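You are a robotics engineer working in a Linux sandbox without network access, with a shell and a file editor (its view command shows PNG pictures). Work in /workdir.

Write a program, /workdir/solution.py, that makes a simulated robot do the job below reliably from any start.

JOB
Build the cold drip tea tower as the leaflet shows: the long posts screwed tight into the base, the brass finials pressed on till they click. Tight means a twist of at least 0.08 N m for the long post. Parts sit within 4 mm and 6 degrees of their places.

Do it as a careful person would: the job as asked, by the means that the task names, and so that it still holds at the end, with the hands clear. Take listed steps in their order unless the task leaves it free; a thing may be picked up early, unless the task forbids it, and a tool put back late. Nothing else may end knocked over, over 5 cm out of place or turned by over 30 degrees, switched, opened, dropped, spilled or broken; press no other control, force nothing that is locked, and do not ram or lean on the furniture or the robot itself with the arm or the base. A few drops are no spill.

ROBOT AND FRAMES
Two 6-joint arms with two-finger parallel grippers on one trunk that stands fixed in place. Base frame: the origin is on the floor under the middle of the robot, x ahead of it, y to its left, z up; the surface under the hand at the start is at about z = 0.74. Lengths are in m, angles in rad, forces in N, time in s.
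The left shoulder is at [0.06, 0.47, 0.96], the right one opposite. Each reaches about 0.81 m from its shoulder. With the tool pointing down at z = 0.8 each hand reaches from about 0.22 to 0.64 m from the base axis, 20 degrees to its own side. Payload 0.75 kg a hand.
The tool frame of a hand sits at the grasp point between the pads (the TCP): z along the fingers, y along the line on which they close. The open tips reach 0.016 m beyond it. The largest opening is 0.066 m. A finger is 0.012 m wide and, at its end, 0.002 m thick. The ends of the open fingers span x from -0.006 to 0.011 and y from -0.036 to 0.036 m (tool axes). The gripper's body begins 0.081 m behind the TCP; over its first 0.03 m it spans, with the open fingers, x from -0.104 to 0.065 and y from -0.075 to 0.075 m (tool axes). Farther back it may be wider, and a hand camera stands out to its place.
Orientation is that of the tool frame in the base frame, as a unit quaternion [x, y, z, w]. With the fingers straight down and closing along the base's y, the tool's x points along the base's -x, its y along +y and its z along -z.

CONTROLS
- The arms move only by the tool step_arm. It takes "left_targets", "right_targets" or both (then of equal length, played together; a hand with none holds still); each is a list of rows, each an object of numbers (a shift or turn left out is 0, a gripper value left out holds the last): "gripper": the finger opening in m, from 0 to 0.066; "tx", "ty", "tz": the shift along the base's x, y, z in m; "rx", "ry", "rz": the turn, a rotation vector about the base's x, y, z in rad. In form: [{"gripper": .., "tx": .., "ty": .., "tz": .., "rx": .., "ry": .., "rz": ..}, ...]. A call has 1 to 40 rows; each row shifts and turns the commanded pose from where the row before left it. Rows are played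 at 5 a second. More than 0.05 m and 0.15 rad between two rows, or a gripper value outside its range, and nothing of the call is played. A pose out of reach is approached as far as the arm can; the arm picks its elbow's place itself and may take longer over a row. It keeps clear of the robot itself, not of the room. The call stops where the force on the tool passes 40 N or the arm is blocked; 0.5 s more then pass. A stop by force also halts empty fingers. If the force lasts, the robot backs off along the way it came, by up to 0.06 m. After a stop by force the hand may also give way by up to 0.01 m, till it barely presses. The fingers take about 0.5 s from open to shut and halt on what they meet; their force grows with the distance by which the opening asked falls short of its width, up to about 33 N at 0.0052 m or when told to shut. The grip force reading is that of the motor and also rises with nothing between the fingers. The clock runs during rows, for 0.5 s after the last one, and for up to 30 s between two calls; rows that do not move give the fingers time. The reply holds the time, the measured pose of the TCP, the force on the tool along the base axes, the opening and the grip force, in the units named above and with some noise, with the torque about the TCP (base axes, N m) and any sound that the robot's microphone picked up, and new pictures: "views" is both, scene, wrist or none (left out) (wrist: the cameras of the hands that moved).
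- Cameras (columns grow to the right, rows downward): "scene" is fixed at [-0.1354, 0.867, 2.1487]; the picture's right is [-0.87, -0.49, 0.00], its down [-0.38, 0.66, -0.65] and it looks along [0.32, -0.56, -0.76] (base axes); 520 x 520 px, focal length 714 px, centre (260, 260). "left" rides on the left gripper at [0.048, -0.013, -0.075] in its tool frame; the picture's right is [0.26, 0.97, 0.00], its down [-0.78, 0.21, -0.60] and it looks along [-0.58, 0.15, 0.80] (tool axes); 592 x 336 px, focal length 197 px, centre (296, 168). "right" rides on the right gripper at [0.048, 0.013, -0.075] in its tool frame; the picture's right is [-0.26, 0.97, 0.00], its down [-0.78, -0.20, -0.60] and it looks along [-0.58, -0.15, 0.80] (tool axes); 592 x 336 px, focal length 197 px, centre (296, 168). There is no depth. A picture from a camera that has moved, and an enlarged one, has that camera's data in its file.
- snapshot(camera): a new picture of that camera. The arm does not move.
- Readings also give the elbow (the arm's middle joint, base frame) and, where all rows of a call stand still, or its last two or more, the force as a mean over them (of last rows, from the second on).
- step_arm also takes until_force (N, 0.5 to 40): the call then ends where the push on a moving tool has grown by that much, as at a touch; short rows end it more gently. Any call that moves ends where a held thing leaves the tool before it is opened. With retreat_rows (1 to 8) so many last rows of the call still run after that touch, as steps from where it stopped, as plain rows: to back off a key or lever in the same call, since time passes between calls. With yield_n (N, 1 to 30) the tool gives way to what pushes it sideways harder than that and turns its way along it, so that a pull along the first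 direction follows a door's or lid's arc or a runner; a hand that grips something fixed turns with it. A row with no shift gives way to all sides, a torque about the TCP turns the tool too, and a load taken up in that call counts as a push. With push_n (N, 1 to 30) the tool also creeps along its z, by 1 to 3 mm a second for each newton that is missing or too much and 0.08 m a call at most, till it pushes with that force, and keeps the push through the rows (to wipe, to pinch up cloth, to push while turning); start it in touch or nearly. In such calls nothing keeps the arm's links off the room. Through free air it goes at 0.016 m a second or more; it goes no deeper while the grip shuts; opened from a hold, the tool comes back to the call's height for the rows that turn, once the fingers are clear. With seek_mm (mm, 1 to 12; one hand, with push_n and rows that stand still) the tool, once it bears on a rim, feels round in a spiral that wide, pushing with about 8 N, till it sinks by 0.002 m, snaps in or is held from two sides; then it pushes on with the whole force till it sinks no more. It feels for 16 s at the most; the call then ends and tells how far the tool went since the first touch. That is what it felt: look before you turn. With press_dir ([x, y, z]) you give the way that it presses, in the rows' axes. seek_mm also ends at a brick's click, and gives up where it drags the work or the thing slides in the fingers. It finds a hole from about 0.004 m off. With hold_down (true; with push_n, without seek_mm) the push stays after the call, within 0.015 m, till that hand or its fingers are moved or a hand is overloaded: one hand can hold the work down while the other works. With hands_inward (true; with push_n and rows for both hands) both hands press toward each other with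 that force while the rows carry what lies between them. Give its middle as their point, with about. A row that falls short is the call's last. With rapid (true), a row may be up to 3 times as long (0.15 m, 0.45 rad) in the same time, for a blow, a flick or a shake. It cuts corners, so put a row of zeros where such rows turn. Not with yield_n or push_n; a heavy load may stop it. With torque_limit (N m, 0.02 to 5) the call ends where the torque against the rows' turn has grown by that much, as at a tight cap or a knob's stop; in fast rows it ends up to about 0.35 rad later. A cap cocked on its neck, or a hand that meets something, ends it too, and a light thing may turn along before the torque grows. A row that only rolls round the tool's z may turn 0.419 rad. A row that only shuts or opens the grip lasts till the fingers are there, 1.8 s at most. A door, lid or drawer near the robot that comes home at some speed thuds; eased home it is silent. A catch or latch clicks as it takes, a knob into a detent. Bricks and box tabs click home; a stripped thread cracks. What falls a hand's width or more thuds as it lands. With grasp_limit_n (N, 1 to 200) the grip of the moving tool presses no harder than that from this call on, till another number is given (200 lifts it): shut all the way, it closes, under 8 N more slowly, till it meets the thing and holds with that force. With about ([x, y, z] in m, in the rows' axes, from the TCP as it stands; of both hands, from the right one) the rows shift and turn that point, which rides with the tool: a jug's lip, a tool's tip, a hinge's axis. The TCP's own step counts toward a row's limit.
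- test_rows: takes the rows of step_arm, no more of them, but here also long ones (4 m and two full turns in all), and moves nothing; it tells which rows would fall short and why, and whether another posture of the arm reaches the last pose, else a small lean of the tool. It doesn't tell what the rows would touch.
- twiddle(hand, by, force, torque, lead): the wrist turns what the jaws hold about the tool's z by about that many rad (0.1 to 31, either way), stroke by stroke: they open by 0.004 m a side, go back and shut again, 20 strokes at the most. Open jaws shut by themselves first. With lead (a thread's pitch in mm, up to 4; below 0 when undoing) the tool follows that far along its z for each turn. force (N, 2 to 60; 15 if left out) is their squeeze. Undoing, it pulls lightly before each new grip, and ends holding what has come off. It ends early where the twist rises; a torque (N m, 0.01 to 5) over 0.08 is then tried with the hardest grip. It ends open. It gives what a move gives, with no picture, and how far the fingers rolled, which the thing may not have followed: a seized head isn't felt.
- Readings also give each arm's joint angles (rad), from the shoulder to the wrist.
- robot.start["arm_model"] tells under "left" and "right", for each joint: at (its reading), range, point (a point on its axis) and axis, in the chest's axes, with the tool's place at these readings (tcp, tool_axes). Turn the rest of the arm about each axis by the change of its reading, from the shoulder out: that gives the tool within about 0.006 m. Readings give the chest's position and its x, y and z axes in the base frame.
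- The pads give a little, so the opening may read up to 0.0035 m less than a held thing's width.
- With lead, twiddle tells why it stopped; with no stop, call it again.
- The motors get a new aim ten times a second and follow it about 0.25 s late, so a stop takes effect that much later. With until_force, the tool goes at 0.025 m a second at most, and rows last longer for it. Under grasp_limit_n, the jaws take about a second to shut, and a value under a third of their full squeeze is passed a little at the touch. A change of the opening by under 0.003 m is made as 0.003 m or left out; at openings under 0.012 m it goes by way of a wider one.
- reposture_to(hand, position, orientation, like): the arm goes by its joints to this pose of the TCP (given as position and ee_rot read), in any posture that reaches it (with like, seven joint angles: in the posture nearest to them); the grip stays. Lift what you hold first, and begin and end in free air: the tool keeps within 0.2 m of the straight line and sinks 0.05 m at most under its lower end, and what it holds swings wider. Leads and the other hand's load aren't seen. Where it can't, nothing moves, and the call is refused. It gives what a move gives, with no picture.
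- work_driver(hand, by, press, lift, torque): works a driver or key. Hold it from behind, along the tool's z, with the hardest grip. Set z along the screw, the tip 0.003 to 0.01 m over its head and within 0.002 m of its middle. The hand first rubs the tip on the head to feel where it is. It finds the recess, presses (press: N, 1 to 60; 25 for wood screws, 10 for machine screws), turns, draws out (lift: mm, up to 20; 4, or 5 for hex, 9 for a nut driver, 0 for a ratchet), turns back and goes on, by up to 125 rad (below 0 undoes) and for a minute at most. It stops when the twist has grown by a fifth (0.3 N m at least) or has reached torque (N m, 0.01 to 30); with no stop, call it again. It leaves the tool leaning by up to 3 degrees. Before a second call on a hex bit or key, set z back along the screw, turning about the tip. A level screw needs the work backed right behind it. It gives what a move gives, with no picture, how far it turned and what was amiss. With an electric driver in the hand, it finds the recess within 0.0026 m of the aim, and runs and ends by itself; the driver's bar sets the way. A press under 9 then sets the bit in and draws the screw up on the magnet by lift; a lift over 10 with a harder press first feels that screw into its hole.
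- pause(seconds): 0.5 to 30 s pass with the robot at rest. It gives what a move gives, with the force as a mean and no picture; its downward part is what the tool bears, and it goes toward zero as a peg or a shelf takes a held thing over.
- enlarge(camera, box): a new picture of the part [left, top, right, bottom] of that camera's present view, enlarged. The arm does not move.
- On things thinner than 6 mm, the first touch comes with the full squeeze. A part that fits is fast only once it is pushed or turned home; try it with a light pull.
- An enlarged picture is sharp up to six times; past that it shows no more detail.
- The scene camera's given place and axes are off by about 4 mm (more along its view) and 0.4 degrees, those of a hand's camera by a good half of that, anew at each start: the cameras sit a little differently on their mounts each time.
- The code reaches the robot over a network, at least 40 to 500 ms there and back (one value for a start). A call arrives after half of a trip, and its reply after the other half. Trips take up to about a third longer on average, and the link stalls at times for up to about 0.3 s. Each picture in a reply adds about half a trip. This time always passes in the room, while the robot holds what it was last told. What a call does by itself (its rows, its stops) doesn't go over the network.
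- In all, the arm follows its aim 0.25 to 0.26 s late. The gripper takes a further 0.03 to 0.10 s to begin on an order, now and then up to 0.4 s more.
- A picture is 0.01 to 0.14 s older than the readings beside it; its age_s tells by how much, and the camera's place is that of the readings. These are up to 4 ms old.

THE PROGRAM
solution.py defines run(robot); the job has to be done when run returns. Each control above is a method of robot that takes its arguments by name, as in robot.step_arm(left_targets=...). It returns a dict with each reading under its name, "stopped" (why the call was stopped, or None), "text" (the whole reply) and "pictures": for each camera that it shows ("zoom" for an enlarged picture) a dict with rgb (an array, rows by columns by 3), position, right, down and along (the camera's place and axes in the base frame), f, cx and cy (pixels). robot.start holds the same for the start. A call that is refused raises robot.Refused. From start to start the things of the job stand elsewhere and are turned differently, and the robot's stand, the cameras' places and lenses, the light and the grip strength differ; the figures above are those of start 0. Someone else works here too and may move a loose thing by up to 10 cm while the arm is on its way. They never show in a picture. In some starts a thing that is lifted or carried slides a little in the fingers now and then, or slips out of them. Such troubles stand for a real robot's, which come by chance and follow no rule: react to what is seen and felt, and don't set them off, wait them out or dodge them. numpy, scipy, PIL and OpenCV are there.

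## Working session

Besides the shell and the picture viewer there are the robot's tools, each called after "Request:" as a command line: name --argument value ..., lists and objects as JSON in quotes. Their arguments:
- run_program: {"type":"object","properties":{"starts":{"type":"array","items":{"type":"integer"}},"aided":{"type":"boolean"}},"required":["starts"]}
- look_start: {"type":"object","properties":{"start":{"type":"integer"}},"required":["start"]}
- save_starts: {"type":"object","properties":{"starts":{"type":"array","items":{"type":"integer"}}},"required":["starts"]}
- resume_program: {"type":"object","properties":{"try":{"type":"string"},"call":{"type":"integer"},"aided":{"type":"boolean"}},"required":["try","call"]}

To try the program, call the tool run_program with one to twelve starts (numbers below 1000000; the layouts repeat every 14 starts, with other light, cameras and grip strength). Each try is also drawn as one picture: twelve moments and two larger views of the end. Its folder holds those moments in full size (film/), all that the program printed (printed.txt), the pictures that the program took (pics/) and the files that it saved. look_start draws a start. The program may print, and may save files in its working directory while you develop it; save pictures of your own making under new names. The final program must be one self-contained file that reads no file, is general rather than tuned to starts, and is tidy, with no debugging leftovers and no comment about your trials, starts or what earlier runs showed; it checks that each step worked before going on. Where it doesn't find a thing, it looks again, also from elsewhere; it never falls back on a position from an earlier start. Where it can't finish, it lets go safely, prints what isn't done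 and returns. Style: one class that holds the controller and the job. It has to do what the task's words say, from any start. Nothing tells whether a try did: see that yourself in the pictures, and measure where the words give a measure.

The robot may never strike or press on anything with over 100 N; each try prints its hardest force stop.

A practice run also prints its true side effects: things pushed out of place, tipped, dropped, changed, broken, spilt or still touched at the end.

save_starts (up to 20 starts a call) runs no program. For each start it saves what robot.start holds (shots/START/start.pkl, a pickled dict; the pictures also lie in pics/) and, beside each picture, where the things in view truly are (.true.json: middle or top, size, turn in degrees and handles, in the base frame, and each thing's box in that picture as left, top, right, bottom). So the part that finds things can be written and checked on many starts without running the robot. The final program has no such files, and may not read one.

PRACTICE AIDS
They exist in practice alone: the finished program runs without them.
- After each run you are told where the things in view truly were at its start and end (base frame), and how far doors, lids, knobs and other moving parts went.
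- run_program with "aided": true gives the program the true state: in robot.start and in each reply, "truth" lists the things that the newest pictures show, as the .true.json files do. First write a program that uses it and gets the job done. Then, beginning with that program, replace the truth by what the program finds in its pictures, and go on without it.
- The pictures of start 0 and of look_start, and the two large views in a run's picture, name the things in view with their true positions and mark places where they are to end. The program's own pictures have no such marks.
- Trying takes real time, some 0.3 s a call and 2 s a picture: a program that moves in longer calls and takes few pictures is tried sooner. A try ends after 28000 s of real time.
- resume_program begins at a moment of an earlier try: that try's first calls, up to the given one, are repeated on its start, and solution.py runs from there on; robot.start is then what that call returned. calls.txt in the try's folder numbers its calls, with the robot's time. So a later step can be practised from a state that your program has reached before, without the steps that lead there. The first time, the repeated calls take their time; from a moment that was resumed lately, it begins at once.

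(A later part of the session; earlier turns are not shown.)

```bash
cd /workdir/dev; cat p4_plan.py p5_grasp.py p6_carry.py p7_job.py
```

```text
    # ------------------------------------------------------------ keeping clear

    def room_gaps(self, centres, radii, spare=()):
        """Distance from each ball to the table, leaflet, next workplace, platform and all things but those spared."""
        x, y, z = np.moveaxis(centres - self.board, -1, 0)
        off_board = (np.abs(x) > BOARD[0] + radii) | (np.abs(y) > BOARD[1] + radii)
        gaps = np.min([z + BOARD[2] * off_board, self.leaflet + .25 * np.clip(z, 0, .5) - x,
                       np.max([.57 - np.abs(y), z - .17, .28 - centres[..., 0]], 0)], 0) - radii
        gaps = np.minimum(gaps, np.maximum(centres[..., 0] - PLATFORM[0], centres[..., 2] - PLATFORM[1]) - radii)
        for part in self.parts + self.fixtures:
            if part.frame is not None and not self.carried(part) and not any(part is other for other in spare):
                gaps = np.minimum(gaps, gap_to(part, centres, radii))
        return gaps

    def bulk(self, arm, q):
        """Balls that fill the arm and what it carries."""
        centres, radii = arm_balls(arm, q, arm.width)
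        if arm.held:
            balls = arm.held.drawing.balls
            centres = np.concatenate([centres, apply(true_frame(arm, q) @ arm.hold, balls[:, :3])], -2)
            radii = np.r_[radii, balls[:, 3]]
        return centres, radii

    def arm_gaps(self, arm, centres, radii):
        """Distance from each ball to the other arm."""
        other = self.other(arm)
        there, sizes = self.bulk(other, other.joints)
        apart = cdist(centres.reshape(-1, 3), there) - sizes
        return apart.min(1).reshape(centres.shape[:-1]) - radii

    def clearance(self, arm, q):
        centres, radii = self.bulk(arm, q)
        return np.minimum(self.room_gaps(centres, radii), self.arm_gaps(arm, centres, radii) - .01).min(-1)

    def passable(self, arm, starts, goals, ends):
        """Which straight joint moves keep clear? Near the ends (joints, clearance) less room is asked."""
        starts, goals = np.broadcast_arrays(starts, goals)
        counts = (np.abs((goals - starts) * REACHES).sum(-1) / .025).astype(int) + 2
        q = np.concatenate([np.linspace(a, b, n) for a, b, n in zip(starts, goals, counts)])
        frames = true_frame(arm, q)
        wanted = np.min([gap - .002 + .25 * norm((q - end) * REACHES) for end, gap in ends] + [np.full(len(q), .022)], 0)
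        fine = self.clearance(arm, q) > wanted
        if arm.held and arm.held.kind in BRIMFUL:
            fine &= (frames @ arm.hold)[:, 2, 2] > np.cos(.2)
        return np.logical_and.reduceat(fine, np.cumsum(counts) - counts)

    def route(self, arm, goal):
        """Waypoints of a free way to these joints, or None."""
        start = arm.joints
        ends = [(q, self.clearance(arm, q[None])[0]) for q in (start, goal)]
        if self.passable(arm, start[None], goal[None], ends)[0]:
            return [goal]
        first, last = true_frame(arm, start), true_frame(arm, goal)
        for scatter in (.03, .06, .1, .14):
            vias = between(first, last, np.clip(self.chance.uniform(-.3, 1.3, 120), 0, 1))
            rise = self.chance.uniform(0, 4 * scatter, (120, 1)) * UP
            vias = inverse(arm, shifted(vias, self.chance.normal(0, scatter, (120, 3)) * [1, 1, 0] + rise))
            if not arm.held:
                vias[::3] = start + self.chance.uniform(0, 1, (40, 1)) * (goal - start)
                vias[::3, 1:] += self.chance.uniform(.1, 1, (40, 1)) * (PARKED - vias[::3])[:, 1:]
            vias = vias[margin(arm, vias) > 0]
            vias = vias[self.clearance(arm, vias) > .025][:45]
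            if not len(vias):
                continue
            out, back = vias[self.passable(arm, start, vias, ends)], vias[self.passable(arm, vias, goal, ends)]
            pairs = np.array([(a, b) for a in out for b in back]).reshape(-1, 2, 6)
            length = sum(norm((a - b) * REACHES) for a, b in ((start, pairs[:, 0]), (pairs[:, 0], pairs[:, 1]), (pairs[:, 1], goal)))
            pairs = pairs[np.argsort(length + .1 * (pairs[:, 0] != pairs[:, 1]).any(-1))[:80]]
            for k in range(0, len(pairs), 16):
                for a, b in pairs[k:k + 16][self.passable(arm, pairs[k:k + 16, 0], pairs[k:k + 16, 1], ends)]:
                    return [a, goal] if (a == b).all() else [a, b, goal]
        return None

    def travel(self, arm, goal, may_displace=True):
        """Moves the arm through free air to these joints; the other arm makes way if it has to."""
        other = self.other(arm)
        way = self.route(arm, goal) if self.arm_gaps(arm, *self.bulk(arm, goal)).min() > .03 else None
        if way is None and may_displace and not other.held:
            self.park(other)
            way = self.route(arm, goal)
        if way is None:
            raise Setback(f"the {arm.name} arm finds no free way")
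        self.move(arm, way)

    def move(self, arm, way):
        if self.swing(arm, way, .09 if arm.held else .14):
            self.resync(arm)
            raise Setback(f"the {arm.name} arm was stopped on its way")

    def park(self, arm):
        goal = PARKED * [arm.side, 1, 1, 1, 1, 1]
        if np.abs(arm.joints - goal).max() > .1:
            self.travel(arm, goal, may_displace=False)

    def viewpoints(self, arm, points, distance, elevation, azimuth, reserved):
        """Joints from which the hand's camera sees the points, near that distance, elevation and (either) azimuth.

        They keep clear of the other arm at its present and its reserved joints.
        """
        count, target, other = 2500, np.mean(points, 0), self.other(arm)
        home = np.arctan2(*(arm.shoulder - target)[1::-1])
        turned, raised = home + self.chance.uniform(-1.7, 1.7, count), self.chance.uniform(.05, 1.55, count)
        far = distance * np.exp(self.chance.uniform(-.15, .7, count))
        axes = tool_axes(turned + np.pi, np.pi / 2 - raised, self.chance.normal(0, 1, count))
        axes = axes @ turn(self.chance.normal([.08 * arm.side, .3, 0], .1, (count, 3)))
        eyes = target + far[:, None] * (np.cos(raised)[:, None] * heading(turned) + np.sin(raised)[:, None] * UP)
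        q = np.vstack([arm.joints, inverse(arm, pose(eyes - axes @ place(arm.lens), axes))])
        cameras = true_frame(arm, q) @ arm.lens
        eyes, sight = place(cameras), apply(np.linalg.inv(cameras), target[None])[:, 0]
        away = unit(eyes - target)
        cost = 2 * np.abs(np.log(norm(sight) / distance)) + 1.5 * np.abs(np.arcsin(away[:, 2]) - elevation)
        cost += .6 * norm((q - arm.joints) * REACHES) - .6 * (np.arange(len(q)) == 0)
        if azimuth is not None:
            cost += 1.5 * np.abs(np.sin(np.arctan2(away[:, 1], away[:, 0]) - azimuth))
        aimed = (np.abs(sight[:, 0]) < .6 * sight[:, 2]) & (np.abs(sight[:, 1] + .3 * sight[:, 2]) < .3 * sight[:, 2])
        keep = np.nonzero((margin(arm, q) > 0) & aimed)[0]
        keep = keep[np.argsort(cost[keep])[:500]]
        keep = keep[self.clearance(arm, q[keep]) > .025]
        mine, sizes = self.bulk(arm, q[keep])
        for joints in reserved:
            theirs, radii = self.bulk(other, joints)
            clear = (cdist(mine.reshape(-1, 3), theirs) - radii).min(1).reshape(len(keep), -1) - sizes > .03
            keep, mine = keep[clear.all(1)], mine[clear.all(1)]
        centres, radii = arm_balls(other, reserved[0] if len(reserved) else other.joints, other.width)
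        for point in points:
            hidden = blocked(eyes[keep], point, centres, radii + .003)
            for part in self.parts:
                if part.frame is not None and not self.carried(part) and gap_to(part, point[None], 0.0)[0] > .001:
                    hidden |= behind(eyes[keep], np.tile(point, (len(keep), 1)), part)
            cost[keep] += 6 * hidden / len(points)
        return q[keep[np.argsort(cost[keep])[:4]]]

    def look_from(self, arm, points, distance, elevation, azimuth=None, reserved=()):
        """Brings the hand's camera to a viewpoint. Tells whether it got to one."""
        for q in self.viewpoints(arm, np.atleast_2d(points), distance, elevation, azimuth, reserved):
            if (q == arm.joints).all():
                return True
            way = self.route(arm, q)
            if way is not None:
                self.move(arm, way)
                return True
        return False

    # ------------------------------------------------------------ choosing a grasp

    def site_costs(self, arm, part, frame, tools, rise, back=APPROACH):
        """How awkward it is to hold the part at that frame with each tool frame, to come and go, and to raise it."""
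        how, stand_in = HANDLING[part.kind], Record(drawing=part.drawing, frame=frame)
        tools = frame @ tools.reshape(-1, 4, 4)
        poses = [backed(tools, k * back) for k in (0, .4, 1)]
        poses += [shifted(tools, rise * k * UP) for k in ((.25, .5, 1) if rise > .08 else (1,))]
        q = inverse(arm, np.stack(poses, 1))
        room = margin(arm, q).min(1)
        costs = np.where(room > 0, .08 / (np.maximum(room, 0) + .04), np.inf)
        for k in range(q.shape[1]):
            alive = np.nonzero(np.isfinite(costs))[0]
            centres, radii = arm_balls(arm, q[alive, k], how.opening if k < 3 else how.width)
            gaps = self.room_gaps(centres, radii, [part])
            if self.other(arm).held is part and frame is part.frame and k < 3:
                giver = self.other(arm)
                there, sizes = arm_balls(giver, giver.joints, how.opening)
                gaps = np.minimum(gaps, (cdist(centres.reshape(-1, 3), there) - sizes).min(1).reshape(gaps.shape) - radii - .003)
            if k < 3:
                gaps = np.minimum(gaps, gap_to(stand_in, centres, radii) + .005 * (np.arange(len(radii)) < FINGER_BALLS))
            gap = np.minimum(2 * gaps[:, :FINGER_BALLS].min(1), gaps[:, FINGER_BALLS:].min(1))
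            costs[alive] += np.where(gap > .003, np.maximum(.015 / np.maximum(gap, .003) - 1, 0) / (1 + k), np.inf)
        return costs

    def choose_grasp(self, part, seat, sweep=0, arms=None, heights=None, tilts=TILTS):
        """The easiest way to take the part to the seat and turn it there by so many steps of azimuth, or None."""
        how, best = HANDLING[part.kind], None
        heights = how.heights if heights is None else heights
        options = [(height, tilt, roll, side) for height in heights for tilt in tilts
                   for roll in (0, np.pi) for side in {how.offset, -how.offset}]
        height, tilt, roll, side = np.array(options).T[:, :, None]
        axes = tool_axes(AZIMUTHS, tilt, roll)
        tools = pose(height[..., None] * UP + side[..., None] * axes[..., 1] - how.depth * axes[..., 2], axes)
        bias = 1.5 * (roll > 0) + 25 * np.abs(height - heights[0]) + 2 * np.maximum(tilt - .8, 0)
        period = len(AZIMUTHS) // 3 if part.kind == "shelf" else 1
        for arm in arms or self.arms:
            picks = self.site_costs(arm, part, part.frame, tools, LIFT).reshape(len(options), -1, period)
            rows = np.nonzero(np.isfinite(picks).any((1, 2)))[0]
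            if not len(rows):
                continue
            puts = self.site_costs(arm, part, seat, tools[rows], how.rise).reshape(len(rows), -1)
            puts = np.max([np.roll(puts, k, 1) for k in range(sweep + 1)], 0).reshape(len(rows), -1, period)
            costs = picks[rows].min(1) + puts.min(1) + bias[rows]
            row, phase = np.unravel_index(costs.argmin(), costs.shape)
            if costs[row, phase] < (best.cost if best else np.inf):
                first, last = picks[rows[row], :, phase].argmin(), puts[row, :, phase].argmin()
                best = Record(arm=arm, part=part, cost=costs[row, phase], tool=tools[rows[row], first * period + phase],
                              spin=AZIMUTHS[last * period] - AZIMUTHS[first * period])
        return best

    # ------------------------------------------------------------ taking

    def around(self, part):
        return [other for other in self.parts + self.fixtures if other is not part and other.frame is not None]

    def locate(self, views, part, reach):
        """Finds a resting part anew within reach of where it was. Tells whether it is there."""
        before, step = part.frame, reach / 8
        frames = shifted(before, lattice(step, reach, reach, 0))
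        part.frame = frames[support_at(views, part, frames, step, self.around(part)).argmax()]
        fit(views, [part], [part], spread(.003, .003, .0005, .005, .005, .05), self.around(part), slack=1.5 * step)
        if part.seen < 15 or part.match < .5:
            part.frame = before
            return False
        return True

    def close_up(self, arm, part):
        size = part.drawing
        return self.shoot(self.camera_of(arm), middle(part), max(size.height / 2, size.radius) + .02)

    def take(self, grasp):
        """Grips the part, from where it rests or from the other hand."""
        arm, part, how = grasp.arm, grasp.part, HANDLING[grasp.part.kind]
        giver = self.other(arm) if self.other(arm).held is part else None
        self.travel(arm, inverse(arm, backed(part.frame @ grasp.tool, APPROACH)))
        self.resync(arm)
        self.grip(arm, how.opening, rows=1)
        if not self.locate([self.close_up(arm, part)], part, .008):
            raise Setback(f"the {part.kind} is not where it was")
        frame = part.frame
        self.glide(arm, backed(frame @ grasp.tool, .015))
        for _ in range(3):
            miss = place(frame @ grasp.tool) - place(arm.frame)
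            if norm(miss) > .001:
                self.nudge(arm, place(arm.frame), miss)
        self.grip(arm, 0, rows=1, grasp_limit_n=how.squeeze)
        if abs(arm.width - how.width) > .007:
            raise Setback(f"the {part.kind} is not between the fingers")
        if giver:
            self.let_go(giver)
        arm.held, arm.hold, part.sure = part, np.linalg.inv(arm.frame) @ frame, False
        if giver:
            self.take_in(self.now)
            self.park(giver)
        else:
            self.nudge(arm, place(arm.frame), LIFT * UP, step=.007)

    def let_go(self, arm):
        """Opens the fingers and draws them back along themselves."""
        part, arm.held = arm.held, None
        self.grip(arm, HANDLING[part.kind].opening, rows=1)
        self.nudge(arm, place(arm.frame), -APPROACH * arm.frame[:3, 2], step=.008)

    # ------------------------------------------------------------ putting

    def tower(self):
        return [part for part in self.parts if part.seated]

    def seat_of(self, step, above=0.0):
        """The frame where the step's part belongs, as the tower now stands."""
        base = self.base.frame
        frame = pose(place(base) * [1, 1, 0] + (self.board[2] + step.height + above) * UP, about(2, yaw(base)))
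        frame = shifted(frame, frame[:3, :3] @ step.offset)
        posts = [part for part in self.tower() if part.kind.endswith("post")][-3:]
        if step.kind in ("short post", "finial"):
            pins = [place(part.frame) + part.drawing.height * part.frame[:3, 2] for part in self.tower() if part.kind.endswith("post")]
            frame[:2, 3] = min(pins, key=lambda pin: norm(pin - place(frame)))[:2]
        elif step.kind == "shelf":
            pins = np.array([place(part.frame) + part.drawing.height * part.frame[:3, 2] for part in posts])[:, :2]
            spokes = (pins - pins.mean(0)) @ [1, 1j] * np.exp(-1j * yaw(base))
            frame = pose(np.r_[pins.mean(0), frame[2, 3]], about(2, yaw(base) + np.angle((spokes ** 3).sum()) / 3))
        elif step.kind in ("glass", "globe", "lid"):
            holder = [part for part in self.tower() if part.kind in ("shelf", "globe")][-1]
            frame[:2, 3] = (place(holder.frame) + holder.drawing.height * holder.frame[:3, 2])[:2]
        return frame

    def observe(self, arm, centre, half, watcher, search=False):
        """Measures the held part and the tower against each other, as seen by the hand and by a watcher."""
        part, tower = arm.held, self.tower()
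        own = self.camera_of(arm)
        views = [self.shoot(own, centre, half + .02)]
        doubts = [shared([own, part], arm.frame, *[.0012] * 3, *[.003] * 3) + block_diag(
                      spread(*[.0001] * 3, *[.0005] * 3), shared([part], arm.frame, *IN_HAND)),
                  shared(tower, self.base.frame, .001, .001, .0001, .001, .001, .01)
                  + block_diag(*[shared([p], p.frame, *[.0002] * 3, *[.002] * 3) for p in tower])]
        free = [own, part, *tower]
        if watcher:
            free.append(self.camera_of(watcher))
            views.append(self.shoot(free[-1], centre, half))
            doubts.append(spread(*[.0015] * 3, *[.005] * 3))
        if search:
            self.search_in_hand(arm, views)
        before = own.frame
        near = [p for p in tower if gap_to(p, centre[None], 0.0)[0] < half + .03]
        fit(views, [part, *near], free, block_diag(*doubts), self.parts, slack=.004)
        hand = own.frame @ np.linalg.inv(before) @ arm.frame
        arm.hold = np.linalg.inv(hand) @ part.frame
        return views

    def search_in_hand(self, arm, views):
        """Searches how far the part has slid and swung between the fingers."""
        part, across = arm.held, arm.frame[:3, 1]
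        trials = lattice(.002, .018, .008, .012)
        along = part.frame[:3, 2]
        shifts = np.outer(trials[:, 0], along) + np.outer(trials[:, 1], np.cross(along, across))
        frames = pose(place(arm.frame) + shifts, turn(np.outer(trials[:, 2] / .05, across))) @ shifted(part.frame, -place(arm.frame))
        part.frame = frames[(support_at(views, part, frames, .002, self.around(part)) - 3 * norm(trials)).argmax()]

    def miss(self, part, seat):
        """The twist that takes the part to the seat; only a shelf's turn about its axis matters."""
        twist = np.r_[place(seat) - place(part.frame), np.cross(part.frame[:3, 2], seat[:3, 2])]
        if part.kind == "shelf":
            twist[5] = wrap(3 * (yaw(seat) - yaw(part.frame))) / 3
        return twist

    def correct(self, arm, twist, least_turn):
        """Moves the held part by this twist; a turn of less than least_turn is left out."""
        part = arm.hold
        if norm(twist[3:]) > least_turn:
            return self.glide(arm, nudged(arm.frame @ part, twist) @ np.linalg.inv(part), step=.007)
        return self.nudge(arm, place(arm.frame @ part), twist[:3] * (np.abs(twist[:3]) > .0003), step=.007)

    def bring(self, grasp, step):
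        """Carries the part over its seat and posts the other hand to watch. Returns the watcher, if there is one."""
        arm, how, other = grasp.arm, HANDLING[step.kind], self.other(grasp.arm)
        seat = self.seat_of(step)
        tool = seat @ pose(np.zeros(3), about(2, grasp.spin)) @ np.linalg.inv(arm.hold)
        self.travel(arm, inverse(arm, shifted(tool, how.rise * UP)))
        poses = [shifted(tool, step.entry * UP), tool, backed(tool, APPROACH)]
        if step.kind == "long post":
            poses += list(swung(tool, place(seat), np.array([-.5, -1, -1.5])))
        mouth = place(seat) + (step.entry + .004) * UP
        if step.kind == "shelf":
            points = mouth + HOLES @ seat[:3, :3].T - .01 * UP
        else:
            points = mouth + np.outer([0, .5, .9], UP) * min(arm.held.drawing.height, .09 if step.kind == "flask" else .05)
        across = np.arctan2(tool[1, 1], tool[0, 1])
        return other if self.look_from(other, points, .22, .4, across, inverse(arm, np.array(poses))) else None

    def aim(self, arm, step, watcher):
        """Steers the held part till it hovers squarely just over its seat."""
        part, size = arm.held, arm.held.drawing
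        half = max(size.radius + .01, min(size.height * .7, .06), .03)
        fine = .008 if step.kind == "shelf" else .02
        hover = step.entry + .012
        for tries in range(10):
            centre = place(self.seat_of(step, step.entry + min(size.height / 2, half - .02)))
            if tries == 0 and place(part.frame)[2] > centre[2] + .02:
                self.correct(arm, self.miss(part, self.seat_of(step, hover + .015)), 0)
            self.observe(arm, centre, half + .015 * (tries == 0), watcher, search=tries == 0 or part.match < .5)
            miss = self.miss(part, self.seat_of(step, hover))
            self.trace(arm, miss)
            if part.match < .4:
                continue
            level = norm(miss[3:]) < fine * (1 + tries / 4)
            if level and norm(miss[:2]) < .0006 + .0001 * tries and hover < step.entry + .005 and abs(miss[2]) < .002:
                return
            if level or tries > 1:
                miss[2] += step.entry + .003 - hover
                hover = step.entry + .003
            self.correct(arm, miss, np.inf if level else 0)
        raise Setback(f"the {part.kind} can't be aimed at its place")

    def sink(self, arm, step):
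        """Lowers the aimed part into its seat. Returns how far it stays above it."""
        part = arm.held
        left = place(part.frame)[2] - place(self.seat_of(step))[2]
        start = place(arm.frame)[2] - left
        for goal in sorted({max(step.entry - .006, -.002), -.002}, reverse=True):
            self.nudge(arm, place(arm.frame @ arm.hold), (goal - left) * UP, step=.003, learn=False)
            left = place(arm.frame)[2] - start
            self.trace(arm, np.array([left]))
            if left > max(goal, 0) + .003:
                break
        return left

    def put(self, grasp, step):
        arm = grasp.arm
        watcher = self.bring(grasp, step)
        for _ in range(4):
            self.aim(arm, step, watcher)
            left = self.sink(arm, step)
            if left < .002 + (.008 if step.kind == "finial" else 0):
                return watcher
            self.nudge(arm, place(arm.frame), (step.entry + .008 - left) * UP)
        raise Setback(f"the {step.kind} does not go in")

    # ------------------------------------------------------------ screwing

    def screw(self, arm, step, watcher):
        """Turns the post in, stroke by stroke. The light grip slips once it is tight, which spares the thread."""
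        part, how = arm.held, HANDLING[step.kind]
        tool = np.linalg.inv(self.seat_of(step)) @ arm.frame
        tool[:2, 3] = 0
        tool[:3, :3] = tool_axes(np.arctan2(tool[1, 2], tool[0, 2]), np.arccos(-tool[2, 2]), np.pi * (tool[2, 0] > 0))
        angles = np.arange(-14, 15) * np.pi / 18
        free = self.site_costs(arm, part, self.seat_of(step), swung(tool, np.zeros(3), angles), 0, back=0) < 3
        free &= self.arm_gaps(arm, *arm_balls(arm, inverse(arm, self.seat_of(step) @ swung(tool, np.zeros(3), angles)), how.opening)).min(1) > .02
        low, high = (sign * min(np.argmin(np.r_[free[14 + sign::sign], False]), most) * np.pi / 18 for sign, most in ((-1, 11), (1, 4)))
        if high - low < .5:
            raise Setback("there is no room to turn the post")

        def arc(start, end):
            rows = int(abs(end - start) / .135) + 1
            return inverse(arm, self.seat_of(step) @ swung(tool, np.zeros(3), np.linspace(start, end, rows + 1)[1:]))

        def stroke(squeeze):
            self.follow(arm, arc(low, high), opening=how.opening, wait=2)
            self.grip(arm, 0, rows=1, grasp_limit_n=squeeze)
            self.follow(arm, arc(high, low), learn=False)
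            return self.now[arm.name + "_torque"][2]

        self.follow(arm, arc(0, low), learn=False)
        arm.held, part.seated, part.frame = None, True, self.seat_of(step)
        turned, twists = -low, []
        while turned < 2 * np.pi * THREAD.length / THREAD.pitch + 4:
            twists.append(stroke(12))
            turned += high - low
            print('stroke', turned, twists[-1], arm.force, twist_between(self.seat_of(step) @ swung(tool, np.zeros(3), low), arm.frame) * 1e3)
        part.frame = shifted(self.seat_of(step), -THREAD.length * UP)
        arm.held, arm.hold = part, np.linalg.inv(arm.frame) @ part.frame

    # ------------------------------------------------------------ the job

    def steps(self):
        return [Record(kind=kind, height=height * MM, entry=entry * MM, offset=offset)
                for kind, height, entry, on_post in LEAFLET for offset in (HOLES if on_post else [np.zeros(3)])]

    def plan(self, steps):
        """The easiest of these like steps, with a grasp for it; None if no hand can do one directly."""
        plans = []
        for step in steps:
            for part in self.parts:
                if part.kind == step.kind and not part.seated and part.frame is not None:
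                    grasp = self.choose_grasp(part, self.seat_of(step), 8 if step.kind == "long post" else 0)
                    if grasp:
                        plans.append((grasp, step))
        return min(plans, key=lambda plan: plan[0].cost, default=None)

    def fit_part(self, grasp, step):
        arm, part = grasp.arm, grasp.part
        self.take(grasp)
        watcher = self.put(grasp, step)
        if step.kind == "long post":
            self.screw(arm, step, watcher)
        else:
            part.frame = pose(place(self.seat_of(step)), about(2, yaw(self.seat_of(step))))
        self.let_go(arm)
        part.seated = True
        self.parts = [other for other in self.parts if other is not part] + [part]
```

```bash
cd /workdir/dev; cat dbg.py mkp.sh offline.py t_grasp.py tab.py last.sh mont.py e10.py e11.py e12.py; python3 tab.py | head -80
```

```text
import pickle, time, traceback
from PIL import Image
np.set_printoptions(precision=1,suppress=True,linewidth=200)
def overlay(view,parts,others=()):
    im=view.rgb.clip(0,255).astype(np.uint8).copy()
    cs,_=cv2.findContours(view.hidden,cv2.RETR_LIST,cv2.CHAIN_APPROX_NONE); cv2.drawContours(im,cs,-1,(0,200,255),1)
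    for p in parts:
        e=outline(view,p,[o for o in (*parts,*others) if o is not p])
        for u in project(view,e.points)[0]: im[int(u[1]),int(u[0])]=(0,0,255); im[int(u[1])-1,int(u[0])]=(0,255,0)
    return im
def mkpart(kind,p,R=np.eye(3),sure=True):
    return Record(kind=kind,drawing=DRAWINGS[kind],frame=pose(p,R),sure=sure,seen=0,match=0,seated=kind=="base")
def kit(B):
    B=np.array([B[0],B[1],.75]); P=[mkpart('base',B)]+[mkpart('shelf',B+o) for o in ([-.095,.205,.012],[.085,.305,.012])]
    for y in (-.15,-.22,-.29): P+=[mkpart('long post',B+[.13,y,.007]),mkpart('short post',B+[.035,y,0])]
    return P
KIND={'tea flask':'flask','leaf glass':'glass','water globe':'globe','globe lid':'lid','brass finial':'finial','ring shelf':'shelf','tower base':'base','long post':'long post','short post':'short post'}
ARM0=pickle.load(open('/workdir/shots/0/start.pkl','rb'))['arm_model']
class Dev(TowerBuilder):
    npic=0
    def __init__(s,robot):
        s.log=[]; super().__init__(robot)
    def call(s,control,**kw):
        r=super().call(control,**kw)
        s.log.append((control,kw,{k:v for k,v in r.items() if k!='pictures'},[(a.joints,a.command,a.sag.copy()) for a in s.arms]))
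        if 'text' in r:
            extra=[l for l in r['text'].split('\n') if not l.startswith(('t:','left_','right_','chest','left joints','right joints')) and 'has an f' not in l and l.strip() and l.strip()!='taken']
            if extra or r.get('stopped'): print('  [%d %s]'%(len(s.log),control),r.get('stopped'),extra)
        return r
    def show(s,arm,tag='',goal=None):
        e='' if goal is None else twist_between(goal,arm.frame)*1e3
        print('%d t%.0f'%(len(s.log),s.now['t']),tag,place(arm.frame)*1e3,e,'lag',(arm.joints-arm.command)*1e3,'F',arm.force,'w%.1f'%(arm.width*1e3),s.now[arm.name+'_finger_force'])
    def pic(s,view,parts=None,tag=''):
        s.npic+=1; Image.fromarray(overlay(view,s.parts if parts is None else parts)).save('d%03d_%s%s.png'%(s.npic,view.camera.name,tag))
    def shoot(s,*a,**k):
        s.last=super().shoot(*a,**k); return s.last
    def tshow(s,part,tag=''):
        t=s.truth(part.kind,middle(part)); print('   truth',tag,part.kind,t,'est mid',middle(part)*1e3,'z0 %.1f'%(place(part.frame)[2]*1e3),'lean',part.frame[:2,2]*1e3)
    def trace(s,arm,m):
        p=arm.held; print('   %d t%.0f'%(s.ncall0+len(s.log),s.now['t']),p.kind,p.seen,'%.2f'%p.match,m*1e3,'F',arm.force)
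    def observe(s,*a,**k):
        s.views=super().observe(*a,**k); s.seenparts=[Record(**vars(p)) for p in s.parts if p.seated or s.carried(p)]; return s.views
    def pics(s,tag=''):
        for v in s.views: s.pic(v,s.seenparts,tag)
    def dump(s,name='state.pkl'):
        pickle.dump(dict(arms=s.arms,parts=s.parts,scene=s.scene,log=s.log),open(name,'wb'))
    ncall0=0
    def ckpt(s,tag=''):
        n=s.ncall0+len(s.log); d={k:v for k,v in s.__dict__.items() if k not in('robot','log','now','views','last','seenparts')}
        for v in d['optics'].values(): v.rgb=None; v.slopes={}; v.hidden=None
        pickle.dump(d,open('ck_%d.pkl'%n,'wb')); print('CKPT',n,tag,'t',s.now['t'])
    @classmethod
    def resume(cls,robot,path):
        s=cls.__new__(cls); s.__dict__.update(pickle.load(open(path,'rb'))); s.robot=robot; s.log=[]; s.ncall0=int(path.split('_')[-1][:-4]); s.npic=0
        for a in s.arms:
            if not hasattr(a,'sag'): a.sag=SAG.copy()
            a.play=make_arm(a.name,ARM0[a.name],np.array([0,0,.96])).play
        for p in s.parts+getattr(s,'fixtures',[]):
            p.drawing=DRAWINGS[p.kind]
            if not hasattr(p,'seated'): p.seated=p.kind=='base'
        s.take_in(robot.start if 'left_position' in robot.start else s.call('pause',seconds=.5)); return s
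    def truth(s,kind,near=None,cam='scene'):
        T=[t for t in s.call('snapshot',camera=cam)['truth'] if KIND.get(t['name'])==kind]
        if near is not None: T=sorted(T,key=lambda t:norm(np.array(t['centre'])-near))[:1]
        return [(t['centre'],t['yaw'],t['tilt'],t['foot_top_z']) for t in T]
    def true_parts(s,things):
        for t in things:
            k=KIND.get(t['name'])
            if k in ('flask','glass','globe','lid','finial'):
                c=np.array(t['centre']); p=np.array([c[0],c[1],t['foot_top_z'][0]])
                if not any(o.kind==k and norm(place(o.frame)-p)<.02 for o in s.parts): s.parts.append(mkpart(k,p,sure=False))
    def get(s,kind,i=0): return [p for p in s.parts if p.kind==kind][i]
    def az(s,arm,p): return np.arctan2(p[1]-arm.shoulder[1],p[0]-arm.shoulder[0])
    def at(s,arm,p,tilt,daz=0,roll=0): return pose(p,tool_axes(s.az(arm,p)+daz,tilt,roll))
    def devpark(s,arm): s.swing(arm,[np.array([arm.side*.2,-.75,2.0,0,1.5,0])],.12)
    def devcal(s,arm,B):
        B=np.array([*B,0]); d=unit((B-arm.shoulder)*[1,1,0]); az=s.az(arm,B); S=arm.shoulder*[1,1,0]
        for k,(r,z,da,tilt,daz,roll) in enumerate([(.53,1.03,0,.7,0,2.3),(.42,1.03,-.1,.15,0,0),(.53,1.03,-.25,.7,.2,-2.3),(.5,1.0,.1,.5,.6,.8),(.5,1.0,-.1,.5,-.6,-.8),(.45,1.0,0,.45,0,0)]):
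            p=S+r*heading(az+arm.side*-da)+z*UP; q=inverse(arm,s.at(arm,p,tilt,daz,roll))
            s.swing(arm,[q],.14); v=s.shoot(s.camera_of(arm)); F=v.camera.frame
            ok=s.calibrate(arm,v,.12 if k==0 else .06 if k<4 else 0); n=sum(p.seen for p in s.parts)
            print(arm.name,ok,n,'%.2f'%(sum(p.seen*p.match for p in s.parts)/max(n,1)),twist_between(F,v.camera.frame)*1e3)
    def devworld(s,B):
        s.base=s.parts[0]; s.B=np.array([*B,.768]); s.board=np.array([*B,.75]); s.leaflet=.225; s.chance=np.random.default_rng(0)
        s.fixtures=[mkpart('rack',s.board+[.13,y,0]) for y in np.linspace(-.13,-.31,7)]+[mkpart('cup',s.board+[-.085,-.35,0])]
    def devstart(s,B,hands=HANDS):
        s.parts=kit(B); s.devworld(B)
        for arm in s.arms: s.resync(arm)
        for arm in s.arms: s.devpark(arm)
        for arm in s.arms:
            if arm.name in hands: s.devcal(arm,B); s.devpark(arm)
def go(b,n):
    for _ in range(n):
        step=b.todo[0]; t=time.process_time(); g,step=b.plan([step]); T=g.part.frame@g.tool
        print('==',step.kind,g.arm.name,'cost %.1f tilt %.2f'%(g.cost,np.arccos(-T[2,2])),'cpu %.1f'%(time.process_time()-t),'t',b.now['t'])
        try: b.fit_part(g,step)
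        except Exception:
            traceback.print_exc(); print(traceback.format_exc()[-300:]); b.pic(b.last,None,'fail'); b.ckpt('fail')
            if hasattr(b,'views'): b.pics('fail')
            return
        b.pics(step.kind.replace(' ','')); b.tshow(g.part); b.tshow(b.base); b.todo.pop(0); b.ckpt(step.kind)
#!/bin/bash
cd /workdir/dev; cat p0_math.py p1_shapes.py p2_vision.py p3_ctl.py $(ls p[4-8]_*.py 2>/dev/null) dbg.py "$@" > ../solution.py; python3 -c "import ast;ast.parse(open('../solution.py').read())"
import subprocess,pickle,json
subprocess.run(['bash','/workdir/dev/mkp.sh'],check=True)
exec(open('/workdir/solution.py').read())
BASES={0:(.435,-.09),10:(.435,-.09),4:(.485,-.09),2:(.485,.01),3:(.485,.01)}; BASES.update({k:(.435,.01) for k in (1,6,11,13)}); BASES.update({k:(.485,.06) for k in (5,7,8,9,12)})
def world(k):
    st=pickle.load(open(f'/workdir/shots/{k}/start.pkl','rb')); b=Dev(Record(start=st)); b.parts=kit(BASES[k]); b.devworld(BASES[k])
    for c in ('scene','left','right'): b.true_parts(json.load(open(f'/workdir/shots/{k}/pics/000_{c}.true.json'))['things'])
    for a in b.arms: a.joints=PARKED*[a.side,1,1,1,1,1]
    return b
exec(open('/workdir/dev/offline.py').read())
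import sys
for k in map(int,sys.argv[1:]):
    b=world(k); B=place(b.parts[0].frame); print('== start',k,B*1e3)
    steps=[('long post',B+h+.010*UP) for h in HOLES]+[('flask',B+.018*UP),('shelf',B+.1435*UP),('glass',B+.1255*UP)]+[('short post',B+h+.1535*UP) for h in HOLES]+[('shelf',B+.2385*UP)]+[('finial',B+h+.2485*UP) for h in HOLES]+[('globe',B+.218*UP),('lid',B+.336*UP)]
    used=[]
    for kind,p in steps:
        t=time.process_time(); c=[(b.choose_grasp(x,pose(p),9 if kind=='long post' else 0),x) for x in b.parts if x.kind==kind and not any(x is u for u in used)]
        if not c: print(kind,'none known'); continue
        g,x=min(c,key=lambda e:e[0].cost if e[0] else 1e9); used.append(x)
        if g:
            T=x.frame@g.tool; az=np.arctan2(T[1,2],T[0,2])
            print('%-10s'%kind,g.arm.name[0],'cost %.1f tilt %.2f roll %d h %.0f az %.0f -> %.0f'%(g.cost,np.arccos(-T[2,2]),T[2,0]>0,(g.tool[2,3]+HANDLING[kind].depth*g.tool[2,2])*1e3,np.degrees(az),np.degrees(wrap(az+g.spin))),'cpu %.1f'%((time.process_time()-t)/len(c)))
        else: print('%-10s'%kind,'NO GRASP',place(x.frame)*1e3)
        x.frame=pose(p)
import json,pickle,glob,numpy as np
from PIL import Image
ims=[]
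for s in range(14):
    th={}
    for c in ['scene','left','right']:
        for t in json.load(open(f'shots/{s}/pics/000_{c}.true.json'))['things']:
            th[(t['name'],tuple(t.get('centre',t.get('top',[]))))]=t
    d=pickle.load(open(f'shots/{s}/start.pkl','rb'))
    print('==',s,'L',d['left_position'],'R',d['right_position'],'scene',d['pictures']['scene']['position'],d['pictures']['scene']['f'],d['pictures']['left']['f'],d['pictures']['right']['f'], d['chest position'])
    for k in sorted(th):
        t=th[k]; print('   ',t['name'],k[1],t['size'],t['yaw'],{a:b for a,b in t.items() if a not in('name','centre','size','yaw','box','tilt','foot_top_z')})
    ims.append(d['pictures']['scene']['rgb'])
for j in range(2):
    a=ims[j*8:j*8+8]
    while len(a)<8:a.append(np.zeros_like(a[0]))
    Image.fromarray(np.vstack([np.hstack(a[:4]),np.hstack(a[4:])])).save(f'/tmp/all{j}.png')
#!/bin/bash
ls -d /workdir/runs/*/ | tail -${1:-1} | head -1
import sys,numpy as np
from PIL import Image,ImageDraw
def mont(files,out,cols=3,scale=1.0,label=True):
    ims=[Image.open(f).convert('RGB') for f in files]
    if scale!=1: ims=[i.resize((int(i.width*scale),int(i.height*scale)),Image.LANCZOS) for i in ims]
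    w=max(i.width for i in ims);h=max(i.height for i in ims)
    rows=(len(ims)+cols-1)//cols
    M=Image.new('RGB',(w*cols,h*rows))
    for k,(i,f) in enumerate(zip(ims,files)):
        M.paste(i,((k%cols)*w,(k//cols)*h))
        if label: ImageDraw.Draw(M).text(((k%cols)*w+3,(k//cols)*h+3),f.split('/')[-1],fill=(0,0,255))
    M.save(out)
if __name__=='__main__':
    mont(sys.argv[4:],sys.argv[1],int(sys.argv[2]),float(sys.argv[3]))
def run(robot):
    b=Dev.resume(robot,'/workdir/runs/007_start6/ck_30.pkl'); b.devworld((.435,.01)); b.true_parts(b.call('snapshot',camera='scene')['truth'])
    for a in b.arms: b.resync(a)
    b.todo=b.steps(); go(b,5)
def run(robot):
    b=Dev.resume(robot,'/workdir/runs/019_start6/ck_280.pkl')
    g,step=b.plan([b.todo[0]]); arm=g.arm; part=g.part; w=b.other(arm); print(g.tool[:3].round(3).tolist())
    b.travel(arm,inverse(arm,backed(part.frame@g.tool,APPROACH))); b.resync(arm); b.grip(arm,OPEN,rows=1)
    F=part.frame; print(b.locate([b.close_up(arm,part)],part,.008),twist_between(F,part.frame)*1e3); T=part.frame@g.tool
    print(b.look_from(w,[place(T)+.01*UP,middle(part)+.01*UP],.25,.6,None,inverse(arm,np.array([T]))))
    b.ckpt()
    for back in (.035,.025,.017,.01,.004):
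        b.nudge(arm,place(arm.frame),place(backed(T,back))-place(arm.frame)); b.show(arm,'back %.3f'%back,backed(T,back))
        if back in(.025,.01,.004): b.pic(b.shoot(b.camera_of(w),place(T),.05),[part]); b.pic(b.shoot(b.camera_of(arm),place(T),.05),[part])
        if norm(arm.force)>15: break
def run(robot):
    b=Dev(robot); arm=b.right; rng=np.random.default_rng(1); D=[]
    for a in b.arms: b.resync(a)
    b.devpark(b.left); b.devpark(arm)
    P=np.array([.42,-.05,1.0])
    def rec(tag,want=None): D.append((tag,arm.joints,arm.command,arm.sag.copy(),want,arm.frame,b.now['t']))
    def goto(q):
        f=forward(arm,q)[0]; b.call('reposture_to',hand=arm.name,position=place(f).tolist(),orientation=Rotation.from_matrix(f[:3,:3]).as_quat().tolist(),like=np.insert(arm.sign*q,2,0).tolist()); arm.command=q
    T=pose(P,tool_axes(np.radians(50),.65)); t=b.now['t']; goto(inverse(arm,T)-SAG); print('reposture took',b.now['t']-t)
    A=lambda a0,a1:inverse(arm,swung(T,P,np.linspace(a0,a1,13)[1:]))-SAG
    b.send(arm,A(0,.78)); rec('hi')
    for k in range(5):
        b.send(arm,A(.78,-.78)); rec('lo'); b.send(arm,A(-.78,.78)); rec('hi')
    for az in (100,50,10):
        T=pose(P,tool_axes(np.radians(az),.65)); goto(inverse(arm,shifted(T,.02*UP))-SAG); arm.sag=SAG.copy(); b.glide(arm,T); rec('start')
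        for k in range(10):
            s=rng.normal(0,.0015,3)*[1,1,.6]; b.nudge(arm,place(arm.frame)-.068*UP,s); rec('nudge',s)
        v=.012*UP+.012*np.cross(UP,unit((P-arm.shoulder)*[1,1,0]))
        for k in range(7):
            s=rng.normal(0,.0015,3)*[1,1,.6]; c=forward(arm,arm.command)[0]
            b.send(arm,solve(arm,shifted(c,np.array([v+s,v+s,.5*v+s,.2*v+s,s,s])))); rec('loop',s)
    pickle.dump((arm,D),open('D.pkl','wb'))Traceback (most recent call last):
  File "/workdir/dev/tab.py", line 7, in <module>
    for t in json.load(open(f'shots/{s}/pics/000_{c}.true.json'))['things']:
                       ~~~~^^^^^^^^^^^^^^^^^^^^^^^^^^^^^^^^^^^^^
FileNotFoundError: [Errno 2] No such file or directory: 'shots/0/pics/000_scene.true.json'
```

```bash
cd /workdir; python3 dev/tab.py | cut -c1-170 | head -64; ls runs; ls runs/019_start6 | head -60; cat shots/0/pics/000_scene.true.json | head -c 1500
```

```text
== 0 L [0.3331, 0.1189, 1.0463] R [0.3457, -0.2351, 1.0613] scene [-0.1354  0.867   2.1487] 714.3 196.7 196.7 [-0.0001, -0.0, 0.9601]
    brass finial (0.287, -0.035, 0.763) [0.024, 0.024, 0.026] 145.0 {}
    brass finial (0.406, 0.268, 0.763) [0.024, 0.024, 0.026] -88.0 {}
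    brass finial (0.473, 0.082, 0.763) [0.024, 0.024, 0.026] -36.0 {}
    globe lid (0.595, 0.084, 0.765) [0.052, 0.052, 0.031] 177.0 {}
    leaf glass (0.328, -0.265, 0.786) [0.065, 0.063, 0.072] -173.0 {}
    long post (0.565, -0.38, 0.836) [0.019, 0.019, 0.158] 90.0 {}
    long post (0.565, -0.31, 0.836) [0.019, 0.019, 0.158] 90.0 {}
    long post (0.565, -0.24, 0.836) [0.019, 0.019, 0.158] 90.0 {}
    ring shelf (0.34, 0.115, 0.767) [0.163, 0.164, 0.01] -90.0 {}
    ring shelf (0.52, 0.215, 0.767) [0.163, 0.164, 0.01] -90.0 {}
    short post (0.47, -0.38, 0.802) [0.019, 0.019, 0.105] -90.0 {}
    short post (0.47, -0.31, 0.802) [0.019, 0.019, 0.105] -90.0 {}
    short post (0.47, -0.24, 0.802) [0.019, 0.019, 0.105] -90.0 {}
    tea flask (0.469, -0.464, 0.795) [0.08, 0.08, 0.09] -35.0 {}
    tower base (0.435, -0.09, 0.761) [0.163, 0.164, 0.022] -90.0 {}
    water globe (0.35, -0.44, 0.817) [0.092, 0.09, 0.126] -90.0 {}
== 1 L [0.3861, 0.1567, 0.9642] R [0.3214, -0.7223, 1.0613] scene [0.1988 0.5084 1.6864] 447.9 196.7 196.7 [0.0001, -0.0001, 0.9599]
    brass finial (0.406, 0.335, 0.763) [0.024, 0.024, 0.026] 83.0 {}
    brass finial (0.456, 0.199, 0.763) [0.024, 0.024, 0.026] 82.0 {}
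    brass finial (0.514, 0.15, 0.763) [0.024, 0.024, 0.026] -148.0 {}
    drip tower board (0.435, 0.01, 0.765) [0.82, 0.37, 0.05] -90.0 {}
    leaf glass (0.485, -0.367, 0.786) [0.065, 0.063, 0.072] -18.0 {}
    long post (0.565, -0.28, 0.836) [0.019, 0.019, 0.158] 90.0 {}
    long post (0.565, -0.21, 0.836) [0.019, 0.019, 0.158] 90.0 {}
    long post (0.565, -0.14, 0.836) [0.019, 0.019, 0.158] 90.0 {}
    ring shelf (0.34, 0.215, 0.767) [0.163, 0.164, 0.01] -90.0 {}
    ring shelf (0.52, 0.315, 0.767) [0.163, 0.164, 0.01] -90.0 {}
    short post (0.47, -0.28, 0.802) [0.019, 0.019, 0.105] -90.0 {}
    short post (0.47, -0.21, 0.802) [0.019, 0.019, 0.105] -90.0 {}
    short post (0.47, -0.14, 0.802) [0.019, 0.019, 0.105] -90.0 {}
    tea flask (0.32, -0.198, 0.795) [0.08, 0.08, 0.09] 7.0 {}
    tower base (0.435, 0.01, 0.761) [0.163, 0.164, 0.022] -90.0 {}
    water globe (0.35, -0.34, 0.817) [0.092, 0.09, 0.126] -90.0 {}
== 2 L [0.3414, 0.0929, 1.011] R [0.3168, -0.1563, 1.0649] scene [ 0.107  -0.8697  1.8114] 699.8 196.7 196.7 [-0.0001, -0.0, 0.9599]
    brass finial (0.35, 0.053, 0.763) [0.024, 0.024, 0.026] 49.0 {}
    brass finial (0.51, 0.148, 0.763) [0.024, 0.024, 0.026] -174.0 {}
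    brass finial (0.666, 0.165, 0.763) [0.024, 0.024, 0.026] 161.0 {}
    globe lid (0.625, -0.03, 0.765) [0.052, 0.052, 0.031] -90.0 {}
    leaf glass (0.517, -0.36, 0.786) [0.065, 0.063, 0.072] 86.0 {}
    long post (0.615, -0.28, 0.836) [0.019, 0.019, 0.158] 90.0 {}
    long post (0.615, -0.21, 0.836) [0.019, 0.019, 0.158] 90.0 {}
    long post (0.615, -0.14, 0.836) [0.019, 0.019, 0.158] 90.0 {}
    ring shelf (0.39, 0.215, 0.767) [0.163, 0.164, 0.01] -90.0 {}
    ring shelf (0.57, 0.315, 0.767) [0.163, 0.164, 0.01] -90.0 {}
    short post (0.52, -0.28, 0.802) [0.019, 0.019, 0.105] -90.0 {}
    short post (0.52, -0.21, 0.802) [0.019, 0.019, 0.105] -90.0 {}
    short post (0.52, -0.14, 0.802) [0.019, 0.019, 0.105] -90.0 {}
    tea flask (0.358, -0.16, 0.795) [0.08, 0.08, 0.09] -166.0 {}
    tower base (0.485, 0.01, 0.761) [0.163, 0.164, 0.022] -90.0 {}
    water globe (0.344, -0.413, 0.803) [0.092, 0.09, 0.126] -109.0 {}
== 3 L [0.3396, 0.0959, 0.984] R [0.3619, -0.209, 1.0519] scene [-0.0485  0.8243  2.2611] 714.3 196.7 196.7 [0.0001, -0.0001, 0.96]
    brass finial (0.369, 0.089, 0.763) [0.024, 0.024, 0.026] -168.0 {}
    brass finial (0.443, 0.329, 0.763) [0.024, 0.024, 0.026] 5.0 {}
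    brass finial (0.549, 0.145, 0.763) [0.024, 0.024, 0.026] 26.0 {}
    globe lid (0.625, -0.03, 0.765) [0.052, 0.052, 0.031] -90.0 {}
    leaf glass (0.583, -0.387, 0.786) [0.065, 0.063, 0.072] 34.0 {}
    long post (0.615, -0.28, 0.836) [0.019, 0.019, 0.158] 90.0 {}
    long post (0.615, -0.21, 0.836) [0.019, 0.019, 0.158] 90.0 {}
    long post (0.615, -0.14, 0.836) [0.019, 0.019, 0.158] 90.0 {}
    ring shelf (0.39, 0.215, 0.767) [0.163, 0.164, 0.01] -90.0 {}
    ring shelf (0.57, 0.315, 0.767) [0.163, 0.164, 0.01] -90.0 {}
    short post (0.52, -0.28, 0.802) [0.019, 0.019, 0.105] -90.0 {}
    short post (0.52, -0.21, 0.802) [0.019, 0.019, 0.105] -90.0 {}
002_start1
003_start9
004_start0
005_start6
006_start2
007_start6
008_start6
009_start6
010_start6
011_start6
012_start6
013_start6
014_start6
015_start6
016_start6
017_start6
018_start6
019_start6
020_start6
021_start0
021_start2
021_start3
021_start4
calls.txt
ck_107.pkl
ck_193.pkl
ck_250.pkl
ck_280.pkl
ck_289.pkl
d001_rightlongpost.png
d002_leftlongpost.png
d003_rightlongpost.png
d004_leftlongpost.png
d005_rightlongpost.png
d006_leftlongpost.png
d007_rightflask.png
d008_leftflask.png
d009_leftfail.png
d010_rightfail.png
d011_leftfail.png
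film
film.png
pics
printed.txt
solution.py
{"time_s": 0.0, "things": [{"name": "ring shelf", "centre": [0.52, 0.215, 0.767], "size": [0.163, 0.164, 0.01], "yaw": -90.0, "tilt": 0, "foot_top_z": [0.762, 0.772], "box": [109, 326, 182, 390]}, {"name": "ring shelf", "centre": [0.34, 0.115, 0.767], "size": [0.163, 0.164, 0.01], "yaw": -90.0, "tilt": 0, "foot_top_z": [0.762, 0.772], "box": [200, 327, 231, 390]}, {"name": "short post", "centre": [0.47, -0.24, 0.802], "size": [0.019, 0.019, 0.105], "yaw": -90.0, "tilt": 0, "foot_top_z": [0.75, 0.855], "box": [258, 212, 266, 225]}, {"name": "short post", "centre": [0.47, -0.31, 0.802], "size": [0.019, 0.019, 0.105], "yaw": -90.0, "tilt": 0, "foot_top_z": [0.75, 0.855], "box": [271, 195, 279, 227]}, {"name": "short post", "centre": [0.47, -0.38, 0.802], "size": [0.019, 0.019, 0.105], "yaw": -90.0, "tilt": 0, "foot_top_z": [0.75, 0.855], "box": [283, 179, 291, 210]}, {"name": "tea flask", "centre": [0.469, -0.464, 0.795], "size": [0.08, 0.08, 0.09], "yaw": -35.0, "tilt": 0, "foot_top_z": [0.75, 0.84], "box": [288, 163, 316, 199]}, {"name": "leaf glass", "centre": [0.328, -0.265, 0.786], "size": [0.065, 0.063, 0.072], "yaw": -173.0, "tilt": 0, "foot_top_z": [0.75, 0.822], "box": [302, 228, 328, 262]}, {"name": "water globe", "centre": [0.35, -0.44, 0.817], "size": [0.092, 0.09, 0.126], "yaw": -90.0, "tilt": 0, "foot_top_z": [0.754, 0.88], "box": [320, 168, 356, 208]}, {"name": "globe lid", "centre": [0.595, 0.084, 0.765], "size": [0.052, 0.052, 0.031], "yaw": 177.0, "tilt": 0, "fException ignored on flushing sys.stdout:
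BrokenPipeError: [Errno 32] Broken pipe
```

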